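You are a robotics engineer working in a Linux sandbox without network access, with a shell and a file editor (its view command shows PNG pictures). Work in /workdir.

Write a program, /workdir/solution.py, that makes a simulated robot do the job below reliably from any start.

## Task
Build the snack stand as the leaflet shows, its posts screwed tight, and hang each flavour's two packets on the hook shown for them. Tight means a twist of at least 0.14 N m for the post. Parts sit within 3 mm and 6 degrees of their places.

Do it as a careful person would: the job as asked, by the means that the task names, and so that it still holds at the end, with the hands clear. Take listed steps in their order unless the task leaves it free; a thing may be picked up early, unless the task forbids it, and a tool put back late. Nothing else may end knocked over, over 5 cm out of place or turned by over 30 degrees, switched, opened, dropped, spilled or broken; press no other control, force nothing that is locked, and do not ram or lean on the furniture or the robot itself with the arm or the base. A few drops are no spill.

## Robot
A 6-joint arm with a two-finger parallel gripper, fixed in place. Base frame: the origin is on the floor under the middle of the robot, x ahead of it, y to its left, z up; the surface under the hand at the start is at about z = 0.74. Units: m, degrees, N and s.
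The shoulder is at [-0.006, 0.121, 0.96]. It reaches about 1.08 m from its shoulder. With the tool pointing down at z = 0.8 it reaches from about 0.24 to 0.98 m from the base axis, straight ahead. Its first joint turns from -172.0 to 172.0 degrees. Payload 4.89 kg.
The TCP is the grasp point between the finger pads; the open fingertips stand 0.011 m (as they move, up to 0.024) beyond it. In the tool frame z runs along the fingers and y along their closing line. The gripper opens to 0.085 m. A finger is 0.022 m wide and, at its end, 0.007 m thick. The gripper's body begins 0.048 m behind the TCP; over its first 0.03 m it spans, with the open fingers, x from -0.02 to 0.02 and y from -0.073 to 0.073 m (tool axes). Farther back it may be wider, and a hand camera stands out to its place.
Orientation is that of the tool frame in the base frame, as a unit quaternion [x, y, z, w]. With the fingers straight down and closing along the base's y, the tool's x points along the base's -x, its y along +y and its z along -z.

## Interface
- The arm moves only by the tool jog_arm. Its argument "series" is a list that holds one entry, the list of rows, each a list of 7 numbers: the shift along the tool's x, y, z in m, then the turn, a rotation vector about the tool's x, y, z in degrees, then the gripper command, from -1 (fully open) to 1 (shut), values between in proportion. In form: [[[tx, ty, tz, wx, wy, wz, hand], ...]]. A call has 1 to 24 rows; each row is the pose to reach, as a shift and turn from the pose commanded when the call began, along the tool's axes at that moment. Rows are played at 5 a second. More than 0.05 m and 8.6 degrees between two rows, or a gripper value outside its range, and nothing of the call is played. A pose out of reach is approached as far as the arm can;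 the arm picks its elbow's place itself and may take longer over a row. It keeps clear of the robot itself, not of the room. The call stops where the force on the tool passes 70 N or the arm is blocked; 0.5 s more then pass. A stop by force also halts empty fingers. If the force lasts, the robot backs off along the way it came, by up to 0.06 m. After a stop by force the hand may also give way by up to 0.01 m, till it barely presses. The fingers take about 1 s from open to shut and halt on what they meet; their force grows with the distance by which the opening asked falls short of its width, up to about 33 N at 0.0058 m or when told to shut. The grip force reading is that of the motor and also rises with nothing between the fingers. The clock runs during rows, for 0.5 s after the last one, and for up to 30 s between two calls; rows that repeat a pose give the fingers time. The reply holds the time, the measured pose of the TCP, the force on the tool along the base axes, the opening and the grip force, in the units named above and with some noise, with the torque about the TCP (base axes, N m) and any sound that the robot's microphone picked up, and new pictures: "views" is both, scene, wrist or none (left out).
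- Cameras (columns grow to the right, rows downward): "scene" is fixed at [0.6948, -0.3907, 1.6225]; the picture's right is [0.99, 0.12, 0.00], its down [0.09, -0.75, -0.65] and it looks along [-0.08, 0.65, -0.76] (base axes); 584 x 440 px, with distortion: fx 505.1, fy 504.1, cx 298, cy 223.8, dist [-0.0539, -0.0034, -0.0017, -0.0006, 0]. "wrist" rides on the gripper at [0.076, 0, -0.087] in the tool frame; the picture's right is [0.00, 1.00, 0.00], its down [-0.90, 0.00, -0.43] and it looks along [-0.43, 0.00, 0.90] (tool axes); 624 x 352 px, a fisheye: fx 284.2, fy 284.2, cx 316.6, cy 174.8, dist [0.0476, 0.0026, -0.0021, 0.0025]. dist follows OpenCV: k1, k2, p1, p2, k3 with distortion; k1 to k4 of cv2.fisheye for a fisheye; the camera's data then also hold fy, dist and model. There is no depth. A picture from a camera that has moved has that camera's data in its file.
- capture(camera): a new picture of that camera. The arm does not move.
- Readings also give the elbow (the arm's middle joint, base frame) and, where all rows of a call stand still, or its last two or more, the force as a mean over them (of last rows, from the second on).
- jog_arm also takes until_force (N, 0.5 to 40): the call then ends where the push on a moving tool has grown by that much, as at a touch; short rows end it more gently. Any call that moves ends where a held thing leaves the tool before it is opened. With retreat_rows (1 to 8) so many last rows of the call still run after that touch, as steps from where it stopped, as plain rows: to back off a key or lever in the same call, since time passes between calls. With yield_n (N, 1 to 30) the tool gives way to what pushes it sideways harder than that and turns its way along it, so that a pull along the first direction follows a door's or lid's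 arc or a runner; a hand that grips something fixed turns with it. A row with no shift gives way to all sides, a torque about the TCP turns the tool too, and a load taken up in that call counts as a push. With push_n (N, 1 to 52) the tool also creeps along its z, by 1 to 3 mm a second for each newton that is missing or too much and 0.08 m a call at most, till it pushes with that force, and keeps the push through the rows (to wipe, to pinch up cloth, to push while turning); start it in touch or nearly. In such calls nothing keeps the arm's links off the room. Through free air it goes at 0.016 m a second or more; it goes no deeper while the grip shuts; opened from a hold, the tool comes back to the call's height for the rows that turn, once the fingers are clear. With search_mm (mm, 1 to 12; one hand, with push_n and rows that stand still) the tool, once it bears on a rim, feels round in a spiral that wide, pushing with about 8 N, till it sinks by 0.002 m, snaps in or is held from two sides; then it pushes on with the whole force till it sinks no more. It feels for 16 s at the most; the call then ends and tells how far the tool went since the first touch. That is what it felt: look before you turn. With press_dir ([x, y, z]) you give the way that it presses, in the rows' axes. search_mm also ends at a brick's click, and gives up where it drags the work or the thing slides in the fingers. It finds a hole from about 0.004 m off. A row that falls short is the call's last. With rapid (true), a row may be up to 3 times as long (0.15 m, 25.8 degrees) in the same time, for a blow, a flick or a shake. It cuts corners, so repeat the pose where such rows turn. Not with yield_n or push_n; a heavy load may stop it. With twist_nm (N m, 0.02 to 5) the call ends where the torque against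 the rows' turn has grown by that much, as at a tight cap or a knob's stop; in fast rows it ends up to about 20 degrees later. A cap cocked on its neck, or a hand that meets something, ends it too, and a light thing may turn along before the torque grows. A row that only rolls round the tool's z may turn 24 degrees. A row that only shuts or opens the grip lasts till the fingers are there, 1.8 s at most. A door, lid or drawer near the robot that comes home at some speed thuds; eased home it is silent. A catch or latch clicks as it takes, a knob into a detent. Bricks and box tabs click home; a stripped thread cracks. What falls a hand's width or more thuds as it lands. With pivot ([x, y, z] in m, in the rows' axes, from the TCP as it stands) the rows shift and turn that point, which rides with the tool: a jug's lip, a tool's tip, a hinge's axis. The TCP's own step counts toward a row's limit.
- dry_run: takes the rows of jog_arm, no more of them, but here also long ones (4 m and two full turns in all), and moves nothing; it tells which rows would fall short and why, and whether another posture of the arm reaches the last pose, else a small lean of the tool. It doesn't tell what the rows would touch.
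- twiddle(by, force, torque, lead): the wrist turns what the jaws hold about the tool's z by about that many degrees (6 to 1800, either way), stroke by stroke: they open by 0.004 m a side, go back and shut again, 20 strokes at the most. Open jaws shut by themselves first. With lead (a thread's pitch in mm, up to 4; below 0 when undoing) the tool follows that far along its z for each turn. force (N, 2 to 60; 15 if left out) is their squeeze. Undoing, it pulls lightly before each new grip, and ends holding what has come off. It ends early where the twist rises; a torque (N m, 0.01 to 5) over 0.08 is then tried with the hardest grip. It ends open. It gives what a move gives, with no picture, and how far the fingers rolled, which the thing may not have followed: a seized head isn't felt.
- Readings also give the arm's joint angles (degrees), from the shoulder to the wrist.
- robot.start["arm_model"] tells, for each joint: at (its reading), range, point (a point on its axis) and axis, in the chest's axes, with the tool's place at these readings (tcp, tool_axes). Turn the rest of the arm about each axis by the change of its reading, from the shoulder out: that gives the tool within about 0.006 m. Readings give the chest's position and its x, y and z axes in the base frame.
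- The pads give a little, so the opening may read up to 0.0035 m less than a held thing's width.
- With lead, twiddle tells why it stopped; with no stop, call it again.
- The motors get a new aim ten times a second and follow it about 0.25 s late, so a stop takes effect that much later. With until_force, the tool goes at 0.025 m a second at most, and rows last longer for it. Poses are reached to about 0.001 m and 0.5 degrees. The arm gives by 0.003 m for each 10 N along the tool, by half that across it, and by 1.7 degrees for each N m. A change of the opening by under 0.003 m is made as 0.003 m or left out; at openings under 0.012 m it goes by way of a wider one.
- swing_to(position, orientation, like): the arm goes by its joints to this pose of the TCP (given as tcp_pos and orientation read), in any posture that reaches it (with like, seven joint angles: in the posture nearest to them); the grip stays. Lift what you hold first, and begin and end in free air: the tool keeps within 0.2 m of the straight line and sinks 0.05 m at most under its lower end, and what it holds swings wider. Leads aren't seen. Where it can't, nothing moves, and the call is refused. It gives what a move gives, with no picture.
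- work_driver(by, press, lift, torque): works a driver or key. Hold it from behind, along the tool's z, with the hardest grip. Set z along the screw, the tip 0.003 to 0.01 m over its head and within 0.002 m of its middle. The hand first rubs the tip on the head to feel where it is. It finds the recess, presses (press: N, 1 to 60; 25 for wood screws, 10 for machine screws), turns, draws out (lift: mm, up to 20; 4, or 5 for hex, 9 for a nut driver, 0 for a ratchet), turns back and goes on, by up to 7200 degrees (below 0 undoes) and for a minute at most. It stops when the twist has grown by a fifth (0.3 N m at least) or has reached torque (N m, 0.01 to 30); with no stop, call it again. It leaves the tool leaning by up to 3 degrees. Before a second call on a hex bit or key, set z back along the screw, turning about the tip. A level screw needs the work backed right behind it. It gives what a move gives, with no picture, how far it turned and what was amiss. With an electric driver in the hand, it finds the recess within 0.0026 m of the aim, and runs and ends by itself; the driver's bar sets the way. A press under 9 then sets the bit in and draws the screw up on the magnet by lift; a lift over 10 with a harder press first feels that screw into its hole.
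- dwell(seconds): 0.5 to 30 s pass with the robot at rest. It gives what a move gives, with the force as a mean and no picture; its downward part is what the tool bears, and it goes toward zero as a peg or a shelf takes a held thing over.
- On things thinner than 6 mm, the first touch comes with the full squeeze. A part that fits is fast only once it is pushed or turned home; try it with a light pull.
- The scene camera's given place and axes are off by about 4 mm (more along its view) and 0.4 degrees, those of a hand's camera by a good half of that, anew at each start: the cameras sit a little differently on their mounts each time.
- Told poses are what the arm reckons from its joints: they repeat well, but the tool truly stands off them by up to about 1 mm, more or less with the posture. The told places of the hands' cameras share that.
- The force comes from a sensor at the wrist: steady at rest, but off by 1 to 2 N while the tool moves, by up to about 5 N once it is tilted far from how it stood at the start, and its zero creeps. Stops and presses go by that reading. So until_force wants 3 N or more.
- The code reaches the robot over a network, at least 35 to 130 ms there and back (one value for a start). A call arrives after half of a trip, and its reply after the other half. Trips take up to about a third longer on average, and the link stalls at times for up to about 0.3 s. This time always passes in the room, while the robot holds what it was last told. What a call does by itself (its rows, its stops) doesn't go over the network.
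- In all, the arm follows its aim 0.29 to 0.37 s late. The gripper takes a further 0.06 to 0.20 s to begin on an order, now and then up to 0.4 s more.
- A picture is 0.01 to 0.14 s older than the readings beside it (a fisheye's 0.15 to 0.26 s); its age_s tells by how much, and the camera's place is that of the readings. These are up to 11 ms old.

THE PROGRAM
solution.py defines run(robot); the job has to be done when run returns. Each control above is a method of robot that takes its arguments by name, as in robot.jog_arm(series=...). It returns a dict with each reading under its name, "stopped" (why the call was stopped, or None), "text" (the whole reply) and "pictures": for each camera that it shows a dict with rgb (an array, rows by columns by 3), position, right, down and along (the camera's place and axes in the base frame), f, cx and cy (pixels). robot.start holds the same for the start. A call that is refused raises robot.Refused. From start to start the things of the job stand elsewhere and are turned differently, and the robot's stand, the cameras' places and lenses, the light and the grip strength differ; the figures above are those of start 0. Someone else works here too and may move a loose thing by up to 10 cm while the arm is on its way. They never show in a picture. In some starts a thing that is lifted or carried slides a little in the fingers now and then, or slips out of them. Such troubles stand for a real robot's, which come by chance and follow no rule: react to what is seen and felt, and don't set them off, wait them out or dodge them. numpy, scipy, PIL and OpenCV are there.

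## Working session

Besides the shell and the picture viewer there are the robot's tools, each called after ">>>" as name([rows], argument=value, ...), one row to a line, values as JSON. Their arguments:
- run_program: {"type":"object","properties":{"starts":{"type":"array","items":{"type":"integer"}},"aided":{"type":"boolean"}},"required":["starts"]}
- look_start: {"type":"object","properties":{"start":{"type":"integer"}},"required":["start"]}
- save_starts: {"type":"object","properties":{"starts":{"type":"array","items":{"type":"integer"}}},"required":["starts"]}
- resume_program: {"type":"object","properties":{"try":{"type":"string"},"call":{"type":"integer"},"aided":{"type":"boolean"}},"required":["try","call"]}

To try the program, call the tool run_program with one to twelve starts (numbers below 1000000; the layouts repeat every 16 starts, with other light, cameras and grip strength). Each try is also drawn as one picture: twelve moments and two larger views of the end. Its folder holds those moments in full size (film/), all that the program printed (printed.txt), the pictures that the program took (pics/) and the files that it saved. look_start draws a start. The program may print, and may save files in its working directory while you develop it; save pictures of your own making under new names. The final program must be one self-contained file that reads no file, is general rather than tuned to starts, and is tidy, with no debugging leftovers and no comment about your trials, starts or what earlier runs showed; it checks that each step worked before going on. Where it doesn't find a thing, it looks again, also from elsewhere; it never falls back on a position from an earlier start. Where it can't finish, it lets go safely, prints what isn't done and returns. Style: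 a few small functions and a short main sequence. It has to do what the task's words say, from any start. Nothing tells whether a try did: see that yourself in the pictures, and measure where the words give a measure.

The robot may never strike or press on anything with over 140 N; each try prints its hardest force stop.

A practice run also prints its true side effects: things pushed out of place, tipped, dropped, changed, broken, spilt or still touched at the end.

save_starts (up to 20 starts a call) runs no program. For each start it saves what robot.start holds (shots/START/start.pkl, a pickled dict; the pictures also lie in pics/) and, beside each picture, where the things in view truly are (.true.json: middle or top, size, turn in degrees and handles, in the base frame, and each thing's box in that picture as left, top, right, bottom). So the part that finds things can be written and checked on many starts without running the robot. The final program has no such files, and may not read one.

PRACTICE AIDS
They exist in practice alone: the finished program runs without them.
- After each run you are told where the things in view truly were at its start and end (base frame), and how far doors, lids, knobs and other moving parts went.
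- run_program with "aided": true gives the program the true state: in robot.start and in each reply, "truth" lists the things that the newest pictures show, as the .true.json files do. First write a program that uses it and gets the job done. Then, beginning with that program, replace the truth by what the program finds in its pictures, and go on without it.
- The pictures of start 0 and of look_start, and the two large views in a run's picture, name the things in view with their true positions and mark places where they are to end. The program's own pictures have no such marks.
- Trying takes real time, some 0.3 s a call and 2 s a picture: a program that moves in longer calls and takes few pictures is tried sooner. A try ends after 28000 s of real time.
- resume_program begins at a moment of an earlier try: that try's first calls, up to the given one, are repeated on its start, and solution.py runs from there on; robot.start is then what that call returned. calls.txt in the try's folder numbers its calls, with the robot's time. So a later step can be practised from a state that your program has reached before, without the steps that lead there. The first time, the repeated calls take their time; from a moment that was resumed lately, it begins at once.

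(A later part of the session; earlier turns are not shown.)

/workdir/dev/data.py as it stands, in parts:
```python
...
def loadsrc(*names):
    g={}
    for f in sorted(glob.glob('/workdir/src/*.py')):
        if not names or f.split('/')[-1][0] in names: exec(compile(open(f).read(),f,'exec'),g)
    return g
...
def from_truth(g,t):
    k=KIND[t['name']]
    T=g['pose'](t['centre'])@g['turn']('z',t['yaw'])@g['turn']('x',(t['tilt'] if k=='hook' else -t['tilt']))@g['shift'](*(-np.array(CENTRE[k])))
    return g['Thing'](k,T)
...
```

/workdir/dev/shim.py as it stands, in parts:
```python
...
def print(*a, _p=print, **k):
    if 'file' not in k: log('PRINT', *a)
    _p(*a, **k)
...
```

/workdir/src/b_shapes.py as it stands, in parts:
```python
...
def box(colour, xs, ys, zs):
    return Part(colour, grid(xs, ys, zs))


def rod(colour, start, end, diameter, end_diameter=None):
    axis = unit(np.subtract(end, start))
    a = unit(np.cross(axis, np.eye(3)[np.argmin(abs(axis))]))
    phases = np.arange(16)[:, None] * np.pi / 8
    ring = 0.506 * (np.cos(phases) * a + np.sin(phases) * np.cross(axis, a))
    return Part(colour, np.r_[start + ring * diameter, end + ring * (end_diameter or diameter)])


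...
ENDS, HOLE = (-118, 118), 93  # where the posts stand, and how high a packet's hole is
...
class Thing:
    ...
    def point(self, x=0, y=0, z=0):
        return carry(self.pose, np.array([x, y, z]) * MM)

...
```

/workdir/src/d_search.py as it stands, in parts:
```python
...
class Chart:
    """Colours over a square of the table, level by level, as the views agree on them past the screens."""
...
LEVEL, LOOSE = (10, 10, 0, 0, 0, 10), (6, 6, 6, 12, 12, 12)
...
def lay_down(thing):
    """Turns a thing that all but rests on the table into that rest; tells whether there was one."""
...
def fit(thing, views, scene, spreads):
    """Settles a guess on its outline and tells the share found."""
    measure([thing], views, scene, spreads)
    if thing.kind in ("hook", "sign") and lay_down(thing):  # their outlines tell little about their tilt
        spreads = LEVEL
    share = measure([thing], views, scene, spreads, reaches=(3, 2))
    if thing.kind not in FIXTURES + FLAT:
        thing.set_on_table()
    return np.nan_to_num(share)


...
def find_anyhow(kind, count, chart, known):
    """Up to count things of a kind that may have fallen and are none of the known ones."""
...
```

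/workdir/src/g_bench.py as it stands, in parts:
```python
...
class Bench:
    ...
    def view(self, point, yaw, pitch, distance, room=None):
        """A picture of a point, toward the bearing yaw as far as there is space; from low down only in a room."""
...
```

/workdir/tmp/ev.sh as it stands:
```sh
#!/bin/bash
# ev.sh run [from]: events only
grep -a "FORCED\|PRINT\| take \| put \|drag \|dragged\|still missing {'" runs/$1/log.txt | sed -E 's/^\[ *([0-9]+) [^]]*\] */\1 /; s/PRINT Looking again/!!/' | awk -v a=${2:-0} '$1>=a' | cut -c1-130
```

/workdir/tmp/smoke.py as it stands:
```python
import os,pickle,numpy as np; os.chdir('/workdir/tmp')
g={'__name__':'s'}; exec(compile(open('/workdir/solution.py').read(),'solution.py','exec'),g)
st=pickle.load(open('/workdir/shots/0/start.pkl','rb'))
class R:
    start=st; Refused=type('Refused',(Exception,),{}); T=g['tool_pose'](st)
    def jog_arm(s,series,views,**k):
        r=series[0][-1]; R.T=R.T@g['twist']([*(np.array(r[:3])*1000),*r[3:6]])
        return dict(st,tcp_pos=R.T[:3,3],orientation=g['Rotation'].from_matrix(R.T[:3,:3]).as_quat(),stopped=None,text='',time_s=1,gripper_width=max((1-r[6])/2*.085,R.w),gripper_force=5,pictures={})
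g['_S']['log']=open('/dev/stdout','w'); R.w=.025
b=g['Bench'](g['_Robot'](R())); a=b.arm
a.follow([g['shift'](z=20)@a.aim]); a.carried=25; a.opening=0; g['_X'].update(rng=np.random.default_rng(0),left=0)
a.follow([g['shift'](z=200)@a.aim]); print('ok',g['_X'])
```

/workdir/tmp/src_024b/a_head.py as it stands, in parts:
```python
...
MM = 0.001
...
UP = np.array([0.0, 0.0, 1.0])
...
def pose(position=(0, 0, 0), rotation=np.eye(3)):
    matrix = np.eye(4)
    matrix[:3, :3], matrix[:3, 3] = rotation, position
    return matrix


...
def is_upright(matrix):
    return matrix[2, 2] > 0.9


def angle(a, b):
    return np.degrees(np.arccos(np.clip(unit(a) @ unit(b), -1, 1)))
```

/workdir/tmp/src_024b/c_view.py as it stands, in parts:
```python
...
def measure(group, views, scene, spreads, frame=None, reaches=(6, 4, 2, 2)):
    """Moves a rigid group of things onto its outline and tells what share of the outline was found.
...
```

```bash
cd /workdir && export OMP_NUM_THREADS=1 OPENBLAS_NUM_THREADS=1 && cat > tmp/t93.py <<'E'
import sys; sys.path.insert(0,'/workdir/dev'); from data import *
g=loadsrc(); globals().update({k:v for k,v in g.items() if not k.startswith('__')})
cases=[]
for run,ns,lying in [('024_start143',[1274,1278,1282,1286,1290],1),('024_start143',[1539,1543,1547,1551,1555],1),('024_start141',[892,894,896,898,900],1),('024_start140',None,0),('024_start144',None,0),('024_start145',None,0),('024_start146',None,0)]:
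    r=Run(g,run); ns=ns or sorted(r.replies)[3:13]; V=[r.view(n) for n in ns]
    T=[t for n in ns for t in r.replies[n].get('truth',[]) if t['name']=='head sign'][-1]
    if lying:
        c=np.array(T['centre']); ch=Chart(V,c,.2); t=find_anyhow('sign',1,ch,[])[0]
    else: t=from_truth(g,T)
    cases.append((V,t.pose,T))
def model(x=128,y=2,z0=20,z1=73,d=17,h=20): return [box('yellow',(-x,x),(-y,y),(z0,z1))]+[rod('yellow',(e,0,0),(e,0,h),d) for e in ENDS]
for kw in [{},dict(y=1),dict(y=.3),dict(z1=72),dict(z0=21),dict(z0=22),dict(x=127),dict(d=18),dict(d=16),dict(y=1,z0=21)]:
    out=[]
    for V,P,T in cases:
        t=Thing('sign',P,model(**kw)); measure([t],V,[],LOOSE); s=measure([t],V,[],LOOSE,reaches=(3,2)); s1=measure([t],V,[],LOOSE,reaches=(2,1.2))
        out.append(f"{angle(t.pose[:3,2],UP):5.1f} z{(t.point(z=36.5)[2]-T['centre'][2])/MM:4.1f} {s1:.2f}")
    print(f'{str(kw):20}',' | '.join(out))
E
python3 tmp/t93.py
```

```text
{}                   102.3 z 1.2 0.70 | 102.4 z 1.4 0.67 |  97.2 z 0.2 0.84 |   1.0 z-0.7 0.74 |   0.6 z-0.1 0.76 |   0.9 z-1.0 0.74 |   1.0 z 0.4 0.77
{'y': 1}             100.1 z 1.1 0.71 | 100.2 z 1.5 0.67 |  97.7 z 0.9 0.85 |   1.3 z-1.0 0.62 |   0.9 z 0.2 0.75 |   1.4 z-2.0 0.68 |   1.1 z 0.7 0.74
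{'y': 0.3}            98.6 z 1.2 0.75 |  98.7 z 1.5 0.72 |  96.3 z 1.8 0.80 |   2.1 z-1.0 0.61 |   2.0 z-0.2 0.66 |   2.7 z-2.5 0.61 |   2.4 z 0.5 0.63
{'z1': 72}           101.1 z 1.4 0.73 | 100.9 z 1.6 0.68 |  97.1 z 0.8 0.89 |   0.5 z-0.3 0.75 |   0.3 z 0.7 0.76 |   0.6 z-1.1 0.75 |   0.5 z 0.9 0.77
{'z0': 21}           101.0 z 1.5 0.65 | 100.8 z 1.7 0.60 |  98.0 z 0.9 0.86 |   0.5 z-1.1 0.70 |   0.4 z-0.2 0.75 |   0.6 z-2.1 0.72 |   0.6 z-0.1 0.74
{'z0': 22}            99.3 z 1.3 0.75 |  99.3 z 2.0 0.65 |  96.3 z 1.8 0.76 |   0.3 z-1.5 0.69 |   0.3 z-0.8 0.67 |   0.9 z-3.1 0.70 |   0.2 z-0.9 0.70
{'x': 127}           102.3 z 1.4 0.65 | 102.4 z 1.6 0.67 |  96.1 z 0.6 0.84 |   1.1 z 0.0 0.78 |   0.7 z 0.4 0.77 |   0.6 z-1.4 0.74 |   0.9 z 0.9 0.78
{'d': 18}            102.4 z 1.2 0.61 | 102.3 z 1.4 0.58 |  96.9 z 0.1 0.71 |   1.1 z-0.7 0.71 |   0.8 z-0.0 0.67 |   0.9 z-1.4 0.68 |   1.1 z 0.3 0.77
{'d': 16}            102.1 z 1.1 0.76 | 102.1 z 1.3 0.70 |  97.8 z 0.4 0.85 |   0.9 z-0.6 0.81 |   0.7 z-0.0 0.82 |   0.9 z-1.1 0.72 |   0.9 z 0.4 0.81
{'y': 1, 'z0': 21}    98.7 z 1.5 0.75 |  98.5 z 1.8 0.71 |  99.1 z 1.7 0.77 |   1.8 z-1.7 0.61 |   1.6 z-0.6 0.66 |   2.1 z-3.1 0.63 |   1.7 z-0.1 0.68
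```

```bash
cd /workdir && export OMP_NUM_THREADS=1 OPENBLAS_NUM_THREADS=1 && python3 - <<'E'
import sys; sys.path.insert(0,'tmp'); from ed import rep
rep('src/d_search.py','''    if thing.kind in ("hook", "sign") and lay_down(thing):  # their outlines tell little about their tilt
        spreads = LEVEL
''','''    vague = thing.kind == "hook" or thing.kind == "sign" and not is_upright(thing.pose)
    if vague and lay_down(thing):  # these outlines tell little about the tilt
        spreads = LEVEL
''')
E
./build.sh dev x_stress; python3 tmp/smoke.py 2>&1 | tail -1
```

```text
2056 solution.py
ok {'rng': Generator(PCG64) at 0x7F0511185C40, 'left': None, 'fresh': False}
```

>>> run_program(starts=[148,149,150,151,152,153,154,155,156,157,158,159], aided=true)

```text
start 148: the program ran to its end; ended at 1808 s after 662 calls; force stops 0; side effects: none; picture: runs/025_start148/film.png
truly, at the start (base frame, m): stand foot middle [0.647, 0.439, 0.751], turned 76.0 degrees; hook rail middle [0.429, 0.634, 0.762], turned -45.0 degrees; saddle hook middle [0.305, 0.611, 0.778], turned -45.0 degrees; saddle hook middle [0.355, 0.561, 0.778], turned -45.0 degrees; saddle hook middle [0.406, 0.51, 0.778], turned -45.0 degrees; aloo sev packet middle [0.955, 0.133, 0.804], turned 153.0 degrees; pudina mix packet middle [0.74, 0.366, 0.749], turned 54.0 degrees; ratlami sev packet middle [0.636, 0.274, 0.75], turned 42.0 degrees; aloo sev packet middle [0.828, 0.177, 0.804], turned -45.0 degrees; pudina mix packet middle [0.775, 0.124, 0.804], turned -45.0 degrees; ratlami sev packet middle [0.734, -0.022, 0.748], turned 133.0 degrees; head sign middle [0.474, 0.68, 0.786], turned -45.0 degrees; post middle [0.846, 0.28, 0.833], turned -45.0 degrees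; post middle [0.931, 0.195, 0.833], turned -45.0 degrees; packet board middle [0.832, 0.181, 0.754], turned -45.0 degrees
truly, at the end (base frame, m): stand foot middle [0.647, 0.439, 0.751], turned 76.0 degrees; hook rail middle [0.611, 0.448, 0.891], turned -104.0 degrees; saddle hook middle [0.629, 0.362, 0.896], turned 76.0 degrees; saddle hook middle [0.649, 0.439, 0.896], turned 76.0 degrees; saddle hook middle [0.668, 0.517, 0.896], turned 76.0 degrees; aloo sev packet middle [0.619, 0.365, 0.844], turned 76.0 degrees; pudina mix packet middle [0.62, 0.447, 0.844], turned 76.0 degrees; ratlami sev packet middle [0.639, 0.524, 0.844], turned 74.0 degrees; aloo sev packet middle [0.6, 0.37, 0.844], turned -104.0 degrees; pudina mix packet middle [0.64, 0.442, 0.844], turned -104.0 degrees; ratlami sev packet middle [0.657, 0.52, 0.844], turned -104.0 degrees; head sign middle [0.612, 0.448, 0.936], turned -104.0 degrees; post middle [0.582, 0.334, 0.833], turned -31.0 degrees; post middle [0.64, 0.563, 0.833], turned -22.0 degrees; stand leaflet middle [0.845, 0.619, 0.873], turned -45.0 degrees; packet board middle [0.832, 0.181, 0.754], turned -45.0 degrees
Looking again: the thing has slipped out of the fingers
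The stand is built and filled.
calls 662 cpu 97

start 149: the program ran to its end; ended at 1464 s after 571 calls; force stops 0; side effects: none; picture: runs/025_start149/film.png
truly, at the start (base frame, m): stand foot middle [0.705, 0.273, 0.751], turned -53.0 degrees; hook rail middle [0.464, 0.457, 0.762], turned -45.0 degrees; saddle hook middle [0.34, 0.435, 0.778], turned -45.0 degrees; saddle hook middle [0.391, 0.384, 0.778], turned -45.0 degrees; saddle hook middle [0.442, 0.333, 0.778], turned -45.0 degrees; aloo sev packet middle [0.986, -0.045, 0.804], turned 25.0 degrees; pudina mix packet middle [0.817, 0.117, 0.804], turned -10.0 degrees; ratlami sev packet middle [0.754, 0.004, 0.804], turned -45.0 degrees; aloo sev packet middle [0.863, 0.001, 0.804], turned -45.0 degrees; pudina mix packet middle [0.81, -0.052, 0.804], turned -45.0 degrees; ratlami sev packet middle [0.824, -0.209, 0.748], turned -55.0 degrees; head sign middle [0.51, 0.503, 0.786], turned -45.0 degrees; post middle [0.881, 0.103, 0.833], turned -45.0 degrees; post middle [0.966, 0.018, 0.833], turned -45.0 degrees; hook board middle [0.439, 0.432, 0.76], turned -45.0 degrees; stand leaflet middle [0.846, 0.477, 0.873], turned -35.0 degrees
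truly, at the end (base frame, m): stand foot middle [0.705, 0.273, 0.751], turned -53.0 degrees; hook rail middle [0.734, 0.296, 0.891], turned -53.0 degrees; saddle hook middle [0.752, 0.208, 0.896], turned -53.0 degrees; saddle hook middle [0.656, 0.336, 0.896], turned -53.0 degrees; saddle hook middle [0.704, 0.272, 0.896], turned -53.0 degrees; aloo sev packet middle [0.663, 0.341, 0.844], turned 127.0 degrees; pudina mix packet middle [0.712, 0.278, 0.844], turned -53.0 degrees; ratlami sev packet middle [0.776, 0.227, 0.844], turned -53.0 degrees; aloo sev packet middle [0.679, 0.353, 0.844], turned -53.0 degrees; pudina mix packet middle [0.727, 0.289, 0.844], turned -53.0 degrees; ratlami sev packet middle [0.761, 0.216, 0.844], turned 127.0 degrees; head sign middle [0.734, 0.295, 0.936], turned 127.0 degrees; post middle [0.663, 0.39, 0.833], turned -16.0 degrees; post middle [0.806, 0.202, 0.833], turned -30.0 degrees; stand leaflet middle [0.846, 0.477, 0.873], turned -35.0 degrees; hook board middle [0.438, 0.431, 0.76], turned -45.0 degrees
Looking again: the thing has slipped out of the fingers
The stand is built and filled.
calls 571 cpu 71

start 150: the program ran to its end; ended at 1917 s after 754 calls; force stops 0; side effects: none; picture: runs/025_start150/film.png
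truly, at the start (base frame, m): stand foot middle [0.564, 0.302, 0.751], turned 41.0 degrees; hook rail middle [0.358, 0.492, 0.762], turned -45.0 degrees; saddle hook middle [0.234, 0.47, 0.778], turned -45.0 degrees; saddle hook middle [0.285, 0.419, 0.778], turned -45.0 degrees; saddle hook middle [0.336, 0.368, 0.778], turned -45.0 degrees; aloo sev packet middle [0.638, -0.101, 0.748], turned 102.0 degrees; pudina mix packet middle [0.527, -0.023, 0.748], turned 120.0 degrees; ratlami sev packet middle [0.704, 0.149, 0.804], turned 144.0 degrees; aloo sev packet middle [0.786, 0.07, 0.804], turned 24.0 degrees; pudina mix packet middle [0.852, -0.006, 0.804], turned 159.0 degrees; ratlami sev packet middle [0.736, 0.002, 0.804], turned -48.0 degrees; head sign middle [0.404, 0.538, 0.786], turned -45.0 degrees; post middle [0.775, 0.139, 0.833], turned -45.0 degrees; post middle [0.86, 0.054, 0.833], turned -45.0 degrees; packet board middle [0.761, 0.04, 0.754], turned -45.0 degrees; stand leaflet middle [0.775, 0.478, 0.873], turned -45.0 degrees
truly, at the end (base frame, m): stand foot middle [0.565, 0.302, 0.751], turned 41.0 degrees; hook rail middle [0.541, 0.331, 0.891], turned -139.0 degrees; saddle hook middle [0.506, 0.25, 0.896], turned 41.0 degrees; saddle hook middle [0.566, 0.302, 0.896], turned 41.0 degrees; saddle hook middle [0.626, 0.354, 0.896], turned 41.0 degrees; aloo sev packet middle [0.501, 0.255, 0.844], turned 41.0 degrees; pudina mix packet middle [0.56, 0.309, 0.844], turned 41.0 degrees; ratlami sev packet middle [0.619, 0.363, 0.844], turned 41.0 degrees; aloo sev packet middle [0.487, 0.272, 0.844], turned 41.0 degrees; pudina mix packet middle [0.547, 0.324, 0.844], turned -139.0 degrees; ratlami sev packet middle [0.607, 0.377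, 0.844], turned 38.0 degrees; head sign middle [0.54, 0.329, 0.936], turned 41.0 degrees; post middle [0.629, 0.408, 0.833], turned -13.0 degrees; post middle [0.451, 0.253, 0.833], turned -30.0 degrees; stand leaflet middle [0.775, 0.478, 0.873], turned -45.0 degrees; packet board middle [0.761, 0.04, 0.754], turned -45.0 degrees
Looking again: the thing has slipped out of the fingers
Looking again: the thing has slipped out of the fingers
The stand is built and filled.
calls 754 cpu 113

start 151: the program ran to its end; ended at 1522 s after 598 calls; force stops 0; side effects: none; picture: runs/025_start151/film.png
truly, at the start (base frame, m): stand foot middle [0.584, 0.344, 0.751], turned -40.0 degrees; hook rail middle [0.327, 0.538, 0.762], turned -36.0 degrees; saddle hook middle [0.209, 0.496, 0.778], turned -36.0 degrees; saddle hook middle [0.267, 0.454, 0.778], turned -36.0 degrees; saddle hook middle [0.326, 0.412, 0.778], turned -36.0 degrees; aloo sev packet middle [0.886, 0.063, 0.804], turned -58.0 degrees; pudina mix packet middle [0.665, 0.128, 0.804], turned -45.0 degrees; ratlami sev packet middle [0.641, 0.094, 0.804], turned -65.0 degrees; aloo sev packet middle [0.722, 0.071, 0.804], turned -45.0 degrees; pudina mix packet middle [0.669, 0.018, 0.804], turned -45.0 degrees; ratlami sev packet middle [0.757, 0.112, 0.804], turned -94.0 degrees; head sign middle [0.365, 0.591, 0.786], turned -36.0 degrees; post middle [0.74, 0.174, 0.833], turned -45.0 degrees; post middle [0.824, 0.089, 0.833], turned -45.0 degrees
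truly, at the end (base frame, m): stand foot middle [0.584, 0.343, 0.751], turned -40.0 degrees; hook rail middle [0.608, 0.372, 0.891], turned -40.0 degrees; saddle hook middle [0.644, 0.291, 0.896], turned -40.0 degrees; saddle hook middle [0.583, 0.343, 0.896], turned -40.0 degrees; saddle hook middle [0.522, 0.394, 0.896], turned -40.0 degrees; aloo sev packet middle [0.528, 0.401, 0.844], turned -41.0 degrees; pudina mix packet middle [0.602, 0.365, 0.844], turned -40.0 degrees; ratlami sev packet middle [0.664, 0.313, 0.844], turned -41.0 degrees; aloo sev packet middle [0.541, 0.416, 0.844], turned -41.0 degrees; pudina mix packet middle [0.589, 0.35, 0.844], turned -40.0 degrees; ratlami sev packet middle [0.651, 0.298, 0.844], turned -40.0 degrees; head sign middle [0.608, 0.371, 0.936], turned -40.0 degrees; post middle [0.698, 0.296, 0.833], turned -25.0 degrees; post middle [0.518, 0.448, 0.833], turned -3.0 degrees; stand leaflet middle [0.778, 0.464, 0.873], turned -54.0 degrees; hook board middle [0.307, 0.509, 0.76], turned -36.0 degrees
Looking again: the thing has slipped out of the fingers
Looking again: the thing has slipped out of the fingers
The stand is built and filled.
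calls 598 cpu 80

start 152: the program ran to its end; ended at 2308 s after 918 calls; force stops 0; side effects: none; picture: runs/025_start152/film.png
truly, at the start (base frame, m): stand foot middle [0.672, 0.271, 0.751], turned -134.0 degrees; hook rail middle [0.429, 0.492, 0.762], turned -45.0 degrees; saddle hook middle [0.305, 0.47, 0.778], turned -45.0 degrees; saddle hook middle [0.355, 0.419, 0.778], turned -45.0 degrees; saddle hook middle [0.406, 0.368, 0.778], turned -45.0 degrees; aloo sev packet middle [0.745, 0.067, 0.804], turned 105.0 degrees; pudina mix packet middle [0.657, -0.088, 0.748], turned 157.0 degrees; ratlami sev packet middle [0.978, -0.087, 0.748], turned -145.0 degrees; aloo sev packet middle [0.702, 0.182, 0.75], turned 59.0 degrees; pudina mix packet middle [0.775, -0.017, 0.804], turned -45.0 degrees; ratlami sev packet middle [0.892, 0.026, 0.804], turned -50.0 degrees; head sign middle [0.474, 0.538, 0.786], turned -45.0 degrees; post middle [0.846, 0.139, 0.833], turned -45.0 degrees; post middle [0.931, 0.054, 0.833], turned -45.0 degrees; packet board middle [0.832, 0.04, 0.754], turned -45.0 degrees
truly, at the end (base frame, m): stand foot middle [0.672, 0.271, 0.751], turned -134.0 degrees; hook rail middle [0.699, 0.245, 0.891], turned -134.0 degrees; saddle hook middle [0.727, 0.329, 0.896], turned -134.0 degrees; saddle hook middle [0.615, 0.215, 0.896], turned -134.0 degrees; saddle hook middle [0.671, 0.272, 0.896], turned -134.0 degrees; aloo sev packet middle [0.749, 0.307, 0.844], turned -133.0 degrees; pudina mix packet middle [0.679, 0.264, 0.843], turned -134.0 degrees; ratlami sev packet middle [0.624, 0.206, 0.843], turned 45.0 degrees; aloo sev packet middle [0.734, 0.321, 0.843], turned 46.0 degrees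; pudina mix packet middle [0.693, 0.251, 0.844], turned -134.0 degrees; ratlami sev packet middle [0.637, 0.193, 0.844], turned 43.0 degrees; head sign middle [0.697, 0.246, 0.936], turned -134.0 degrees; post middle [0.616, 0.161, 0.833], turned -41.0 degrees; post middle [0.781, 0.329, 0.833], turned -24.0 degrees; stand leaflet middle [0.845, 0.478, 0.873], turned -45.0 degrees; hook board middle [0.403, 0.467, 0.76], turned -45.0 degrees
Looking again: the thing has slipped out of the fingers
Looking again: the thing has slipped out of the fingers
Looking again: the blue has swung in the fingers
Looking again: the thing has slipped out of the fingers
Looking again: the thing has slipped out of the fingers
The stand is built and filled.
calls 918 cpu 140

start 153: the program ran to its end; ended at 2821 s after 1051 calls; force stops 0; side effects: none; picture: runs/025_start153/film.png
truly, at the start (base frame, m): stand foot middle [0.629, 0.324, 0.751], turned 121.0 degrees; hook rail middle [0.393, 0.527, 0.762], turned -45.0 degrees; saddle hook middle [0.269, 0.505, 0.778], turned -45.0 degrees; saddle hook middle [0.32, 0.454, 0.778], turned -45.0 degrees; saddle hook middle [0.371, 0.404, 0.778], turned -45.0 degrees; aloo sev packet middle [0.916, 0.047, 0.804], turned 43.0 degrees; pudina mix packet middle [0.736, 0.128, 0.804], turned -45.0 degrees; ratlami sev packet middle [0.683, 0.075, 0.804], turned -45.0 degrees; aloo sev packet middle [0.749, 0.06, 0.804], turned 132.0 degrees; pudina mix packet middle [0.74, 0.018, 0.804], turned -45.0 degrees; ratlami sev packet middle [0.849, 0.015, 0.804], turned -45.0 degrees; head sign middle [0.439, 0.573, 0.786], turned -45.0 degrees; post middle [0.81, 0.174, 0.833], turned -45.0 degrees; post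 middle [0.895, 0.089, 0.833], turned -45.0 degrees; packet board middle [0.796, 0.075, 0.754], turned -45.0 degrees; hook board middle [0.368, 0.503, 0.76], turned -45.0 degrees
truly, at the end (base frame, m): stand foot middle [0.628, 0.324, 0.751], turned 120.0 degrees; hook rail middle [0.596, 0.305, 0.891], turned -60.0 degrees; saddle hook middle [0.669, 0.256, 0.896], turned 120.0 degrees; saddle hook middle [0.629, 0.325, 0.896], turned 120.0 degrees; saddle hook middle [0.589, 0.394, 0.896], turned 120.0 degrees; aloo sev packet middle [0.659, 0.25, 0.844], turned -59.0 degrees; pudina mix packet middle [0.604, 0.31, 0.844], turned -60.0 degrees; ratlami sev packet middle [0.563, 0.379, 0.844], turned -63.0 degrees; aloo sev packet middle [0.644, 0.241, 0.844], turned -58.0 degrees; pudina mix packet middle [0.621, 0.32, 0.844], turned -60.0 degrees; ratlami sev packet middle [0.578, 0.388, 0.844], turned -60.0 degrees; head sign middle [0.597, 0.305, 0.936], turned -60.0 degrees; post middle [0.656, 0.203, 0.833], turned -38.0 degrees; post middle [0.536, 0.407, 0.833], turned 16.0 degrees; stand leaflet middle [0.827, 0.486, 0.873], turned -36.0 degrees; packet board middle [0.796, 0.075, 0.754], turned -45.0 degrees
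Looking again: the thing has slipped out of the fingers
Looking again: the thing has slipped out of the fingers
Looking again: the thing has slipped out of the fingers
Looking again: the thing has slipped out of the fingers
Looking again: the thing has slipped out of the fingers
The stand is built and filled.
calls 1051 cpu 162

start 154: the program ran to its end; ended at 1487 s after 596 calls; force stops 0; side effects: none; picture: runs/025_start154/film.png
truly, at the start (base frame, m): stand foot middle [0.72, 0.371, 0.751], turned -45.0 degrees; hook rail middle [0.502, 0.574, 0.762], turned -42.0 degrees; saddle hook middle [0.379, 0.545, 0.778], turned -42.0 degrees; saddle hook middle [0.432, 0.497, 0.778], turned -42.0 degrees; saddle hook middle [0.486, 0.449, 0.778], turned -42.0 degrees; aloo sev packet middle [0.894, 0.15, 0.804], turned -34.0 degrees; pudina mix packet middle [0.816, 0.279, 0.756], turned -131.0 degrees; ratlami sev packet middle [0.857, 0.002, 0.804], turned 117.0 degrees; aloo sev packet middle [1.027, 0.065, 0.804], turned 21.0 degrees; pudina mix packet middle [0.797, 0.161, 0.804], turned -27.0 degrees; ratlami sev packet middle [0.91, -0.05, 0.804], turned 150.0 degrees; head sign middle [0.545, 0.622, 0.786], turned -42.0 degrees; post middle [0.916, 0.209, 0.833], turned -45.0 degrees; post middle [1.001, 0.124, 0.833], turned -45.0 degrees; hook board middle [0.478, 0.548, 0.76], turned -42.0 degrees
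truly, at the end (base frame, m): stand foot middle [0.721, 0.371, 0.751], turned -45.0 degrees; hook rail middle [0.747, 0.398, 0.891], turned -45.0 degrees; saddle hook middle [0.776, 0.314, 0.896], turned -45.0 degrees; saddle hook middle [0.72, 0.37, 0.896], turned -45.0 degrees; saddle hook middle [0.664, 0.427, 0.896], turned -45.0 degrees; aloo sev packet middle [0.685, 0.448, 0.844], turned -44.0 degrees; pudina mix packet middle [0.741, 0.392, 0.844], turned 135.0 degrees; ratlami sev packet middle [0.798, 0.336, 0.844], turned 134.0 degrees; aloo sev packet middle [0.671, 0.435, 0.844], turned -45.0 degrees; pudina mix packet middle [0.728, 0.378, 0.844], turned -45.0 degrees; ratlami sev packet middle [0.784, 0.322, 0.844], turned 135.0 degrees; head sign middle [0.747, 0.398, 0.936], turned -45.0 degrees; post middle [0.664, 0.481, 0.833], turned -6.0 degrees; post middle [0.831, 0.314, 0.833], turned -29.0 degrees; stand leaflet middle [0.936, 0.521, 0.873], turned -27.0 degrees; hook board middle [0.478, 0.548, 0.76], turned -42.0 degrees
Looking again: the thing has slipped out of the fingers
The stand is built and filled.
calls 596 cpu 76

start 155: the program ran to its end; ended at 1907 s after 740 calls; force stops 0; side effects: stand aloo2 on the floor; picture: runs/025_start155/film.png
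truly, at the start (base frame, m): stand foot middle [0.691, 0.386, 0.751], turned -139.0 degrees; hook rail middle [0.524, 0.571, 0.762], turned 127.0 degrees; saddle hook middle [0.319, 0.611, 0.778], turned -45.0 degrees; saddle hook middle [0.37, 0.561, 0.778], turned -45.0 degrees; saddle hook middle [0.421, 0.51, 0.778], turned -45.0 degrees; aloo sev packet middle [0.832, 0.068, 0.804], turned -45.0 degrees; pudina mix packet middle [0.875, 0.172, 0.804], turned -24.0 degrees; ratlami sev packet middle [0.718, 0.181, 0.804], turned -45.0 degrees; aloo sev packet middle [0.711, 0.035, 0.748], turned -38.0 degrees; pudina mix packet middle [0.775, 0.124, 0.804], turned -45.0 degrees; ratlami sev packet middle [1.049, 0.242, 0.748], turned -63.0 degrees; head sign middle [0.488, 0.68, 0.786], turned -45.0 degrees; post middle [0.846, 0.28, 0.833], turned -45.0 degrees; post middle [0.931, 0.195, 0.833], turned -45.0 degrees; hook board middle [0.418, 0.609, 0.76], turned -45.0 degrees
truly, at the end (base frame, m): stand foot middle [0.69, 0.387, 0.751], turned -139.0 degrees; hook rail middle [0.715, 0.359, 0.891], turned 41.0 degrees; saddle hook middle [0.628, 0.335, 0.896], turned -139.0 degrees; saddle hook middle [0.749, 0.439, 0.896], turned -139.0 degrees; saddle hook middle [0.689, 0.388, 0.896], turned -139.0 degrees; aloo sev packet middle [0.768, 0.418, 0.844], turned 41.0 degrees; pudina mix packet middle [0.709, 0.365, 0.844], turned 41.0 degrees; ratlami sev packet middle [0.648, 0.312, 0.844], turned 38.0 degrees; aloo sev packet middle [0.833, 0.025, 0.008], turned 146.0 degrees; pudina mix packet middle [0.697, 0.379, 0.844], turned 41.0 degrees; ratlami sev packet middle [0.636, 0.326, 0.844], turned -137.0 degrees; head sign middle [0.488, 0.679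, 0.786], turned -45.0 degrees; post middle [0.804, 0.435, 0.833], turned -38.0 degrees; post middle [0.626, 0.281, 0.833], turned -32.0 degrees; stand leaflet middle [0.817, 0.645, 0.873], turned -42.0 degrees; packet board middle [0.832, 0.181, 0.754], turned -45.0 degrees
Looking again: the thing has slipped out of the fingers
Looking again: the thing has slipped out of the fingers
Looking again: the thing has slipped out of the fingers
Stopped: no more headway. Not done: second blue packet, sign.
calls 740 cpu 167

start 156: the program ran to its end; ended at 2294 s after 929 calls; force stops 0; side effects: none; picture: runs/025_start156/film.png
truly, at the start (base frame, m): stand foot middle [0.631, 0.32, 0.751], turned 35.0 degrees; hook rail middle [0.43, 0.493, 0.762], turned -47.0 degrees; saddle hook middle [0.306, 0.475, 0.778], turned -47.0 degrees; saddle hook middle [0.355, 0.422, 0.778], turned -47.0 degrees; saddle hook middle [0.404, 0.37, 0.778], turned -47.0 degrees; aloo sev packet middle [0.832, -0.074, 0.804], turned -45.0 degrees; pudina mix packet middle [0.771, 0.093, 0.804], turned -45.0 degrees; ratlami sev packet middle [0.594, 0.083, 0.748], turned 74.0 degrees; aloo sev packet middle [0.856, -0.047, 0.804], turned -49.0 degrees; pudina mix packet middle [1.07, 0.013, 0.748], turned -76.0 degrees; ratlami sev packet middle [0.921, 0.0, 0.804], turned -47.0 degrees; head sign middle [0.478, 0.537, 0.786], turned -47.0 degrees; post middle [0.846, 0.139, 0.833], turned -45.0 degrees; post middle [0.931, 0.054, 0.833], turned -45.0 degrees
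truly, at the end (base frame, m): stand foot middle [0.63, 0.321, 0.751], turned 35.0 degrees; hook rail middle [0.608, 0.352, 0.891], turned -145.0 degrees; saddle hook middle [0.565, 0.275, 0.896], turned 35.0 degrees; saddle hook middle [0.631, 0.32, 0.896], turned 35.0 degrees; saddle hook middle [0.697, 0.366, 0.896], turned 35.0 degrees; aloo sev packet middle [0.548, 0.3, 0.844], turned -145.0 degrees; pudina mix packet middle [0.614, 0.345, 0.844], turned 35.0 degrees; ratlami sev packet middle [0.69, 0.375, 0.844], turned 35.0 degrees; aloo sev packet middle [0.558, 0.285, 0.844], turned -145.0 degrees; pudina mix packet middle [0.624, 0.33, 0.844], turned 35.0 degrees; ratlami sev packet middle [0.679, 0.391, 0.844], turned 32.0 degrees; head sign middle [0.609, 0.351, 0.936], turned -145.0 degrees; post middle [0.511, 0.285, 0.833], turned -25.0 degrees; post middle [0.706, 0.419, 0.833], turned -6.0 degrees; stand leaflet middle [0.861, 0.465, 0.873], turned -46.0 degrees; hook board middle [0.404, 0.468, 0.76], turned -47.0 degrees
Looking again: the thing has slipped out of the fingers
Looking again: the thing has slipped out of the fingers
Looking again: the thing has slipped out of the fingers
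Looking again: the thing has slipped out of the fingers
Looking again: the thing has slipped out of the fingers
The stand is built and filled.
calls 929 cpu 131

start 157: the program ran to its end; ended at 1441 s after 559 calls; force stops 0; side effects: none; picture: runs/025_start157/film.png
truly, at the start (base frame, m): stand foot middle [0.619, 0.251, 0.751], turned -45.0 degrees; hook rail middle [0.393, 0.457, 0.762], turned -45.0 degrees; saddle hook middle [0.269, 0.435, 0.778], turned -45.0 degrees; saddle hook middle [0.32, 0.384, 0.778], turned -45.0 degrees; saddle hook middle [0.371, 0.333, 0.778], turned -45.0 degrees; aloo sev packet middle [0.796, -0.109, 0.804], turned -45.0 degrees; pudina mix packet middle [0.736, 0.057, 0.804], turned -45.0 degrees; ratlami sev packet middle [0.647, 0.12, 0.752], turned -13.0 degrees; aloo sev packet middle [0.906, -0.054, 0.804], turned -15.0 degrees; pudina mix packet middle [0.598, -0.069, 0.748], turned 143.0 degrees; ratlami sev packet middle [1.025, -0.057, 0.748], turned -135.0 degrees; head sign middle [0.439, 0.503, 0.786], turned -45.0 degrees; post middle [0.81, 0.103, 0.833], turned -45.0 degrees; post middle [0.895, 0.018, 0.833], turned -45.0 degrees; hook board middle [0.368, 0.432, 0.76], turned -45.0 degrees; stand leaflet middle [0.81, 0.442, 0.873], turned -45.0 degrees
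truly, at the end (base frame, m): stand foot middle [0.619, 0.251, 0.751], turned -45.0 degrees; hook rail middle [0.645, 0.277, 0.891], turned -45.0 degrees; saddle hook middle [0.675, 0.193, 0.896], turned -45.0 degrees; saddle hook middle [0.618, 0.25, 0.896], turned -45.0 degrees; saddle hook middle [0.561, 0.306, 0.896], turned -45.0 degrees; aloo sev packet middle [0.582, 0.327, 0.844], turned -45.0 degrees; pudina mix packet middle [0.639, 0.271, 0.844], turned -45.0 degrees; ratlami sev packet middle [0.696, 0.214, 0.844], turned -45.0 degrees; aloo sev packet middle [0.569, 0.313, 0.844], turned -44.0 degrees; pudina mix packet middle [0.624, 0.256, 0.844], turned -44.0 degrees; ratlami sev packet middle [0.682, 0.201, 0.844], turned -45.0 degrees; head sign middle [0.644, 0.277, 0.936], turned -45.0 degrees; post middle [0.562, 0.361, 0.833], turned -22.0 degrees; post middle [0.729, 0.194, 0.833], turned -18.0 degrees; stand leaflet middle [0.81, 0.442, 0.873], turned -45.0 degrees; hook board middle [0.368, 0.432, 0.76], turned -45.0 degrees
Looking again: the thing has slipped out of the fingers
The stand is built and filled.
calls 559 cpu 69

start 158: the program ran to its end; ended at 1897 s after 769 calls; force stops 0; side effects: none; picture: runs/025_start158/film.png
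truly, at the start (base frame, m): stand foot middle [0.662, 0.421, 0.751], turned 11.0 degrees; hook rail middle [0.427, 0.622, 0.762], turned -46.0 degrees; saddle hook middle [0.303, 0.601, 0.778], turned -46.0 degrees; saddle hook middle [0.353, 0.549, 0.778], turned -46.0 degrees; saddle hook middle [0.404, 0.498, 0.778], turned -46.0 degrees; aloo sev packet middle [0.863, 0.09, 0.804], turned -86.0 degrees; pudina mix packet middle [0.771, 0.234, 0.804], turned -45.0 degrees; ratlami sev packet middle [0.718, 0.181, 0.804], turned -45.0 degrees; aloo sev packet middle [0.828, 0.177, 0.804], turned -45.0 degrees; pudina mix packet middle [0.773, 0.286, 0.804], turned -56.0 degrees; ratlami sev packet middle [1.023, 0.094, 0.748], turned -150.0 degrees; head sign middle [0.473, 0.667, 0.786], turned -46.0 degrees; post middle [0.846, 0.28, 0.833], turned -45.0 degrees; post middle [0.931, 0.195, 0.833], turned -45.0 degrees; packet board middle [0.832, 0.181, 0.754], turned -45.0 degrees
truly, at the end (base frame, m): stand foot middle [0.662, 0.421, 0.751], turned 11.0 degrees; hook rail middle [0.654, 0.457, 0.891], turned 11.0 degrees; saddle hook middle [0.74, 0.435, 0.897], turned 11.0 degrees; saddle hook middle [0.584, 0.404, 0.897], turned 11.0 degrees; saddle hook middle [0.662, 0.42, 0.897], turned 11.0 degrees; aloo sev packet middle [0.578, 0.433, 0.844], turned -169.0 degrees; pudina mix packet middle [0.656, 0.449, 0.844], turned 11.0 degrees; ratlami sev packet middle [0.735, 0.463, 0.844], turned 11.0 degrees; aloo sev packet middle [0.582, 0.415, 0.844], turned 11.0 degrees; pudina mix packet middle [0.66, 0.431, 0.844], turned -169.0 degrees; ratlami sev packet middle [0.738, 0.445, 0.844], turned 11.0 degrees; head sign middle [0.655, 0.457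, 0.936], turned 11.0 degrees; post middle [0.539, 0.435, 0.833], turned -16.0 degrees; post middle [0.771, 0.48, 0.833], turned -18.0 degrees; stand leaflet middle [0.82, 0.644, 0.873], turned -42.0 degrees; packet board middle [0.832, 0.181, 0.754], turned -45.0 degrees
Looking again: the thing has slipped out of the fingers
Looking again: the thing has slipped out of the fingers
Looking again: the thing has slipped out of the fingers
Looking again: the thing has slipped out of the fingers
The stand is built and filled.
calls 769 cpu 109

start 159: the program ran to its end; ended at 2575 s after 1065 calls; force stops 0; side effects: stand ratlami2 on the floor; picture: runs/025_start159/film.png
truly, at the start (base frame, m): stand foot middle [0.725, 0.287, 0.751], turned -45.0 degrees; hook rail middle [0.499, 0.492, 0.762], turned -45.0 degrees; saddle hook middle [0.375, 0.47, 0.778], turned -45.0 degrees; saddle hook middle [0.426, 0.419, 0.778], turned -45.0 degrees; saddle hook middle [0.477, 0.368, 0.778], turned -45.0 degrees; aloo sev packet middle [0.857, -0.181, 0.748], turned 88.0 degrees; pudina mix packet middle [0.977, 0.02, 0.804], turned 144.0 degrees; ratlami sev packet middle [0.826, 0.216, 0.764], turned -135.0 degrees; aloo sev packet middle [0.901, 0.085, 0.804], turned -18.0 degrees; pudina mix packet middle [0.846, -0.017, 0.804], turned -45.0 degrees; ratlami sev packet middle [1.127, -0.004, 0.748], turned -126.0 degrees; head sign middle [0.545, 0.538, 0.786], turned -45.0 degrees; post middle [0.916, 0.139, 0.833], turned -45.0 degrees; post middle [1.001, 0.054, 0.833], turned -45.0 degrees
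truly, at the end (base frame, m): stand foot middle [0.725, 0.286, 0.751], turned -45.0 degrees; hook rail middle [0.751, 0.313, 0.891], turned -45.0 degrees; saddle hook middle [0.78, 0.229, 0.897], turned -45.0 degrees; saddle hook middle [0.724, 0.285, 0.896], turned -45.0 degrees; saddle hook middle [0.668, 0.342, 0.896], turned -45.0 degrees; aloo sev packet middle [0.674, 0.349, 0.844], turned -45.0 degrees; pudina mix packet middle [0.731, 0.292, 0.844], turned 134.0 degrees; ratlami sev packet middle [0.801, 0.25, 0.844], turned 135.0 degrees; aloo sev packet middle [0.688, 0.362, 0.844], turned -45.0 degrees; pudina mix packet middle [0.744, 0.305, 0.844], turned -45.0 degrees; ratlami sev packet middle [0.172, -0.609, 0.008], turned 108.0 degrees; head sign middle [0.544, 0.537, 0.786], turned -45.0 degrees; post middle [0.668, 0.396, 0.833], turned -8.0 degrees; post middle [0.835, 0.229, 0.833], turned -29.0 degrees; stand leaflet middle [0.916, 0.478, 0.873], turned -45.0 degrees; packet board middle [0.902, 0.039, 0.754], turned -45.0 degrees
Looking again: the thing has slipped out of the fingers
Looking again: the thing has slipped out of the fingers
Looking again: the fingers did not close on the hook
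Looking again: the thing has slipped out of the fingers
Looking again: the fingers met something at the hook
Looking again: the thing has slipped out of the fingers
Looking again: the thing has slipped out of the fingers
Looking again: the thing has slipped out of the fingers
Stopped: no more headway. Not done: second orange packet, sign.
calls 1065 cpu 247
```

```bash
cd /workdir; for k in 155 159; do echo "== $k"; tmp/ev.sh 025_start$k | grep -v "still missing" | tail -12; done; for k in 148 149 150 151 152 153 154 156 157 158; do echo "== $k"; tmp/ev.sh 025_start$k | awk '/take sign/{f=1} f' | tail -n +4 | sed -E 's/@\[[^]]*\]//; s/ \[0[^]]*\]//; s/ roll.*//' | cut -c1-60 | tr '\n' ';'; echo; done
```

```text
== 155
488 take black@[0.774, 0.125, 0.803] up1 cost 0.0 w58 lean 1 roll -46
496 put second black packet [0.696, 0.381, 0.792] up1 lean 1
519 take blue@[0.71, 0.036, 0.748] up91 cost 6.1 w58 lean 51 roll 105
528 put second blue packet [0.756, 0.434, 0.791] up1 lean 40
529 FORCED DROP at [0.699, 0.022, 0.864]
532 !!: the thing has slipped out of the fingers
560 take orange@[1.047, 0.245, 0.748] up93 cost 5.0 w58 lean 37 roll 156
569 put park [0.451, 0.332, 0.748] up90 lean 40
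585 take orange@[0.478, 0.379, 0.748] up90 cost 6.1 w58 lean 60 roll -12
594 put second orange packet [0.637, 0.328, 0.792] up1 lean 31
740 PRINT Stopped: no more headway. Not done: second blue packet, sign.
740 PRINT calls 740 cpu 167
== 159
819 take black@[0.977, 0.019, 0.804] up1 cost 1.5 w58 lean 15 roll -65
828 put second black packet [0.73, 0.29, 0.792] up1 lean 14
850 take blue@[0.856, -0.182, 0.748] up91 cost 6.1 w58 lean 51 roll 162
860 put second blue packet [0.675, 0.347, 0.792] up1 lean 40
877 take orange@[1.127, -0.005, 0.748] up91 cost 7.5 w58 lean 46 roll -154
885 put park [0.704, 0.095, 0.748] up90 lean 47
902 take orange@[0.657, 0.122, 0.748] up90 cost 6.1 w58 lean 50 roll -150
910 put second orange packet [0.79, 0.238, 0.792] up2 lean 42
912 FORCED DROP at [0.662, 0.143, 0.99]
915 !!: the thing has slipped out of the fingers
1065 PRINT Stopped: no more headway. Not done: second orange packet, sign.
1065 PRINT calls 1065 cpu 247
== 148
538 !!: the thing has slipped out of the fingers;552 still missing {'sign': 1};589 still missing {'sign': 1};662 PRINT The stand is built and filled.;662 PRINT calls 662 cpu 97;
== 149
457 !!: the thing has slipped out of the fingers;511 take sign up98 cost 22.7 w53 lean 9;520 put park up62 lean 28;530 take sign up62 cost 0.7 w4 lean 62;540 put sign up0 lean 0;571 PRINT The stand is built and filled.;571 PRINT calls 571 cpu 71;
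== 150
545 !!: the thing has slipped out of the fingers;588 drag sign up89 w17 step [-23. -39.   0.] lean 27 pull -0;624 dragged sign lean 27 pull -0.6 wanted 45 got 45 true ste;624 drag sign up86 w0 step [-32.  32.   0.] lean 0 pull 0.0 ;659 dragged sign lean 0 pull 0.0 wanted 45 got 9 true step [;659 drag sign up90 w17 step [12. 43.  0.] lean 28 pull 0.7 c;694 dragged sign lean 28 pull 0.7 wanted 45 got 47 true step;694 take sign up98 cost 22.7 w53 lean 1;703 put park up62 lean 35;712 take sign up62 cost 0.7 w4 lean 62;722 put sign up0 lean 0;754 PRINT The stand is built and filled.;754 PRINT calls 754 cpu 113;
== 151
511 !!: the thing has slipped out of the fingers;558 take sign up3 cost 0.0 w4 lean 3;567 put sign up0 lean 0;598 PRINT The stand is built and filled.;598 PRINT calls 598 cpu 80;
== 152
830 !!: the thing has slipped out of the fingers;877 take sign up1 cost 0.0 w4 lean 1;886 put sign up0 lean 0;918 PRINT The stand is built and filled.;918 PRINT calls 918 cpu 140;
== 153
930 !!: the thing has slipped out of the fingers;987 take sign up2 cost 0.0 w4 lean 2;995 put sign up0 lean 0;1051 PRINT The stand is built and filled.;1051 PRINT calls 1051 cpu 162;
== 154
470 !!: the thing has slipped out of the fingers;515 drag sign up0 w4 step [32. 32.  0.] lean 0 pull -0.6 cos;556 dragged sign lean 0 pull -0.6 wanted 45 got 44 true step;556 take sign up3 cost 0.0 w4 lean 3;565 put sign up0 lean 0;596 PRINT The stand is built and filled.;596 PRINT calls 596 cpu 76;
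== 156
822 !!: the thing has slipped out of the fingers;869 take sign up108 cost 22.7 w53 lean 11;877 put park up62 lean 35;887 take sign up62 cost 0.7 w4 lean 62;897 put sign up0 lean 0;929 PRINT The stand is built and filled.;929 PRINT calls 929 cpu 131;
== 157
473 !!: the thing has slipped out of the fingers;519 take sign up3 cost 0.0 w4 lean 3;528 put sign up0 lean 0;559 PRINT The stand is built and filled.;559 PRINT calls 559 cpu 69;
== 158
683 !!: the thing has slipped out of the fingers;729 take sign up2 cost 0.0 w4 lean 2;738 put sign up0 lean 0;769 PRINT The stand is built and filled.;769 PRINT calls 769 cpu 109;
```

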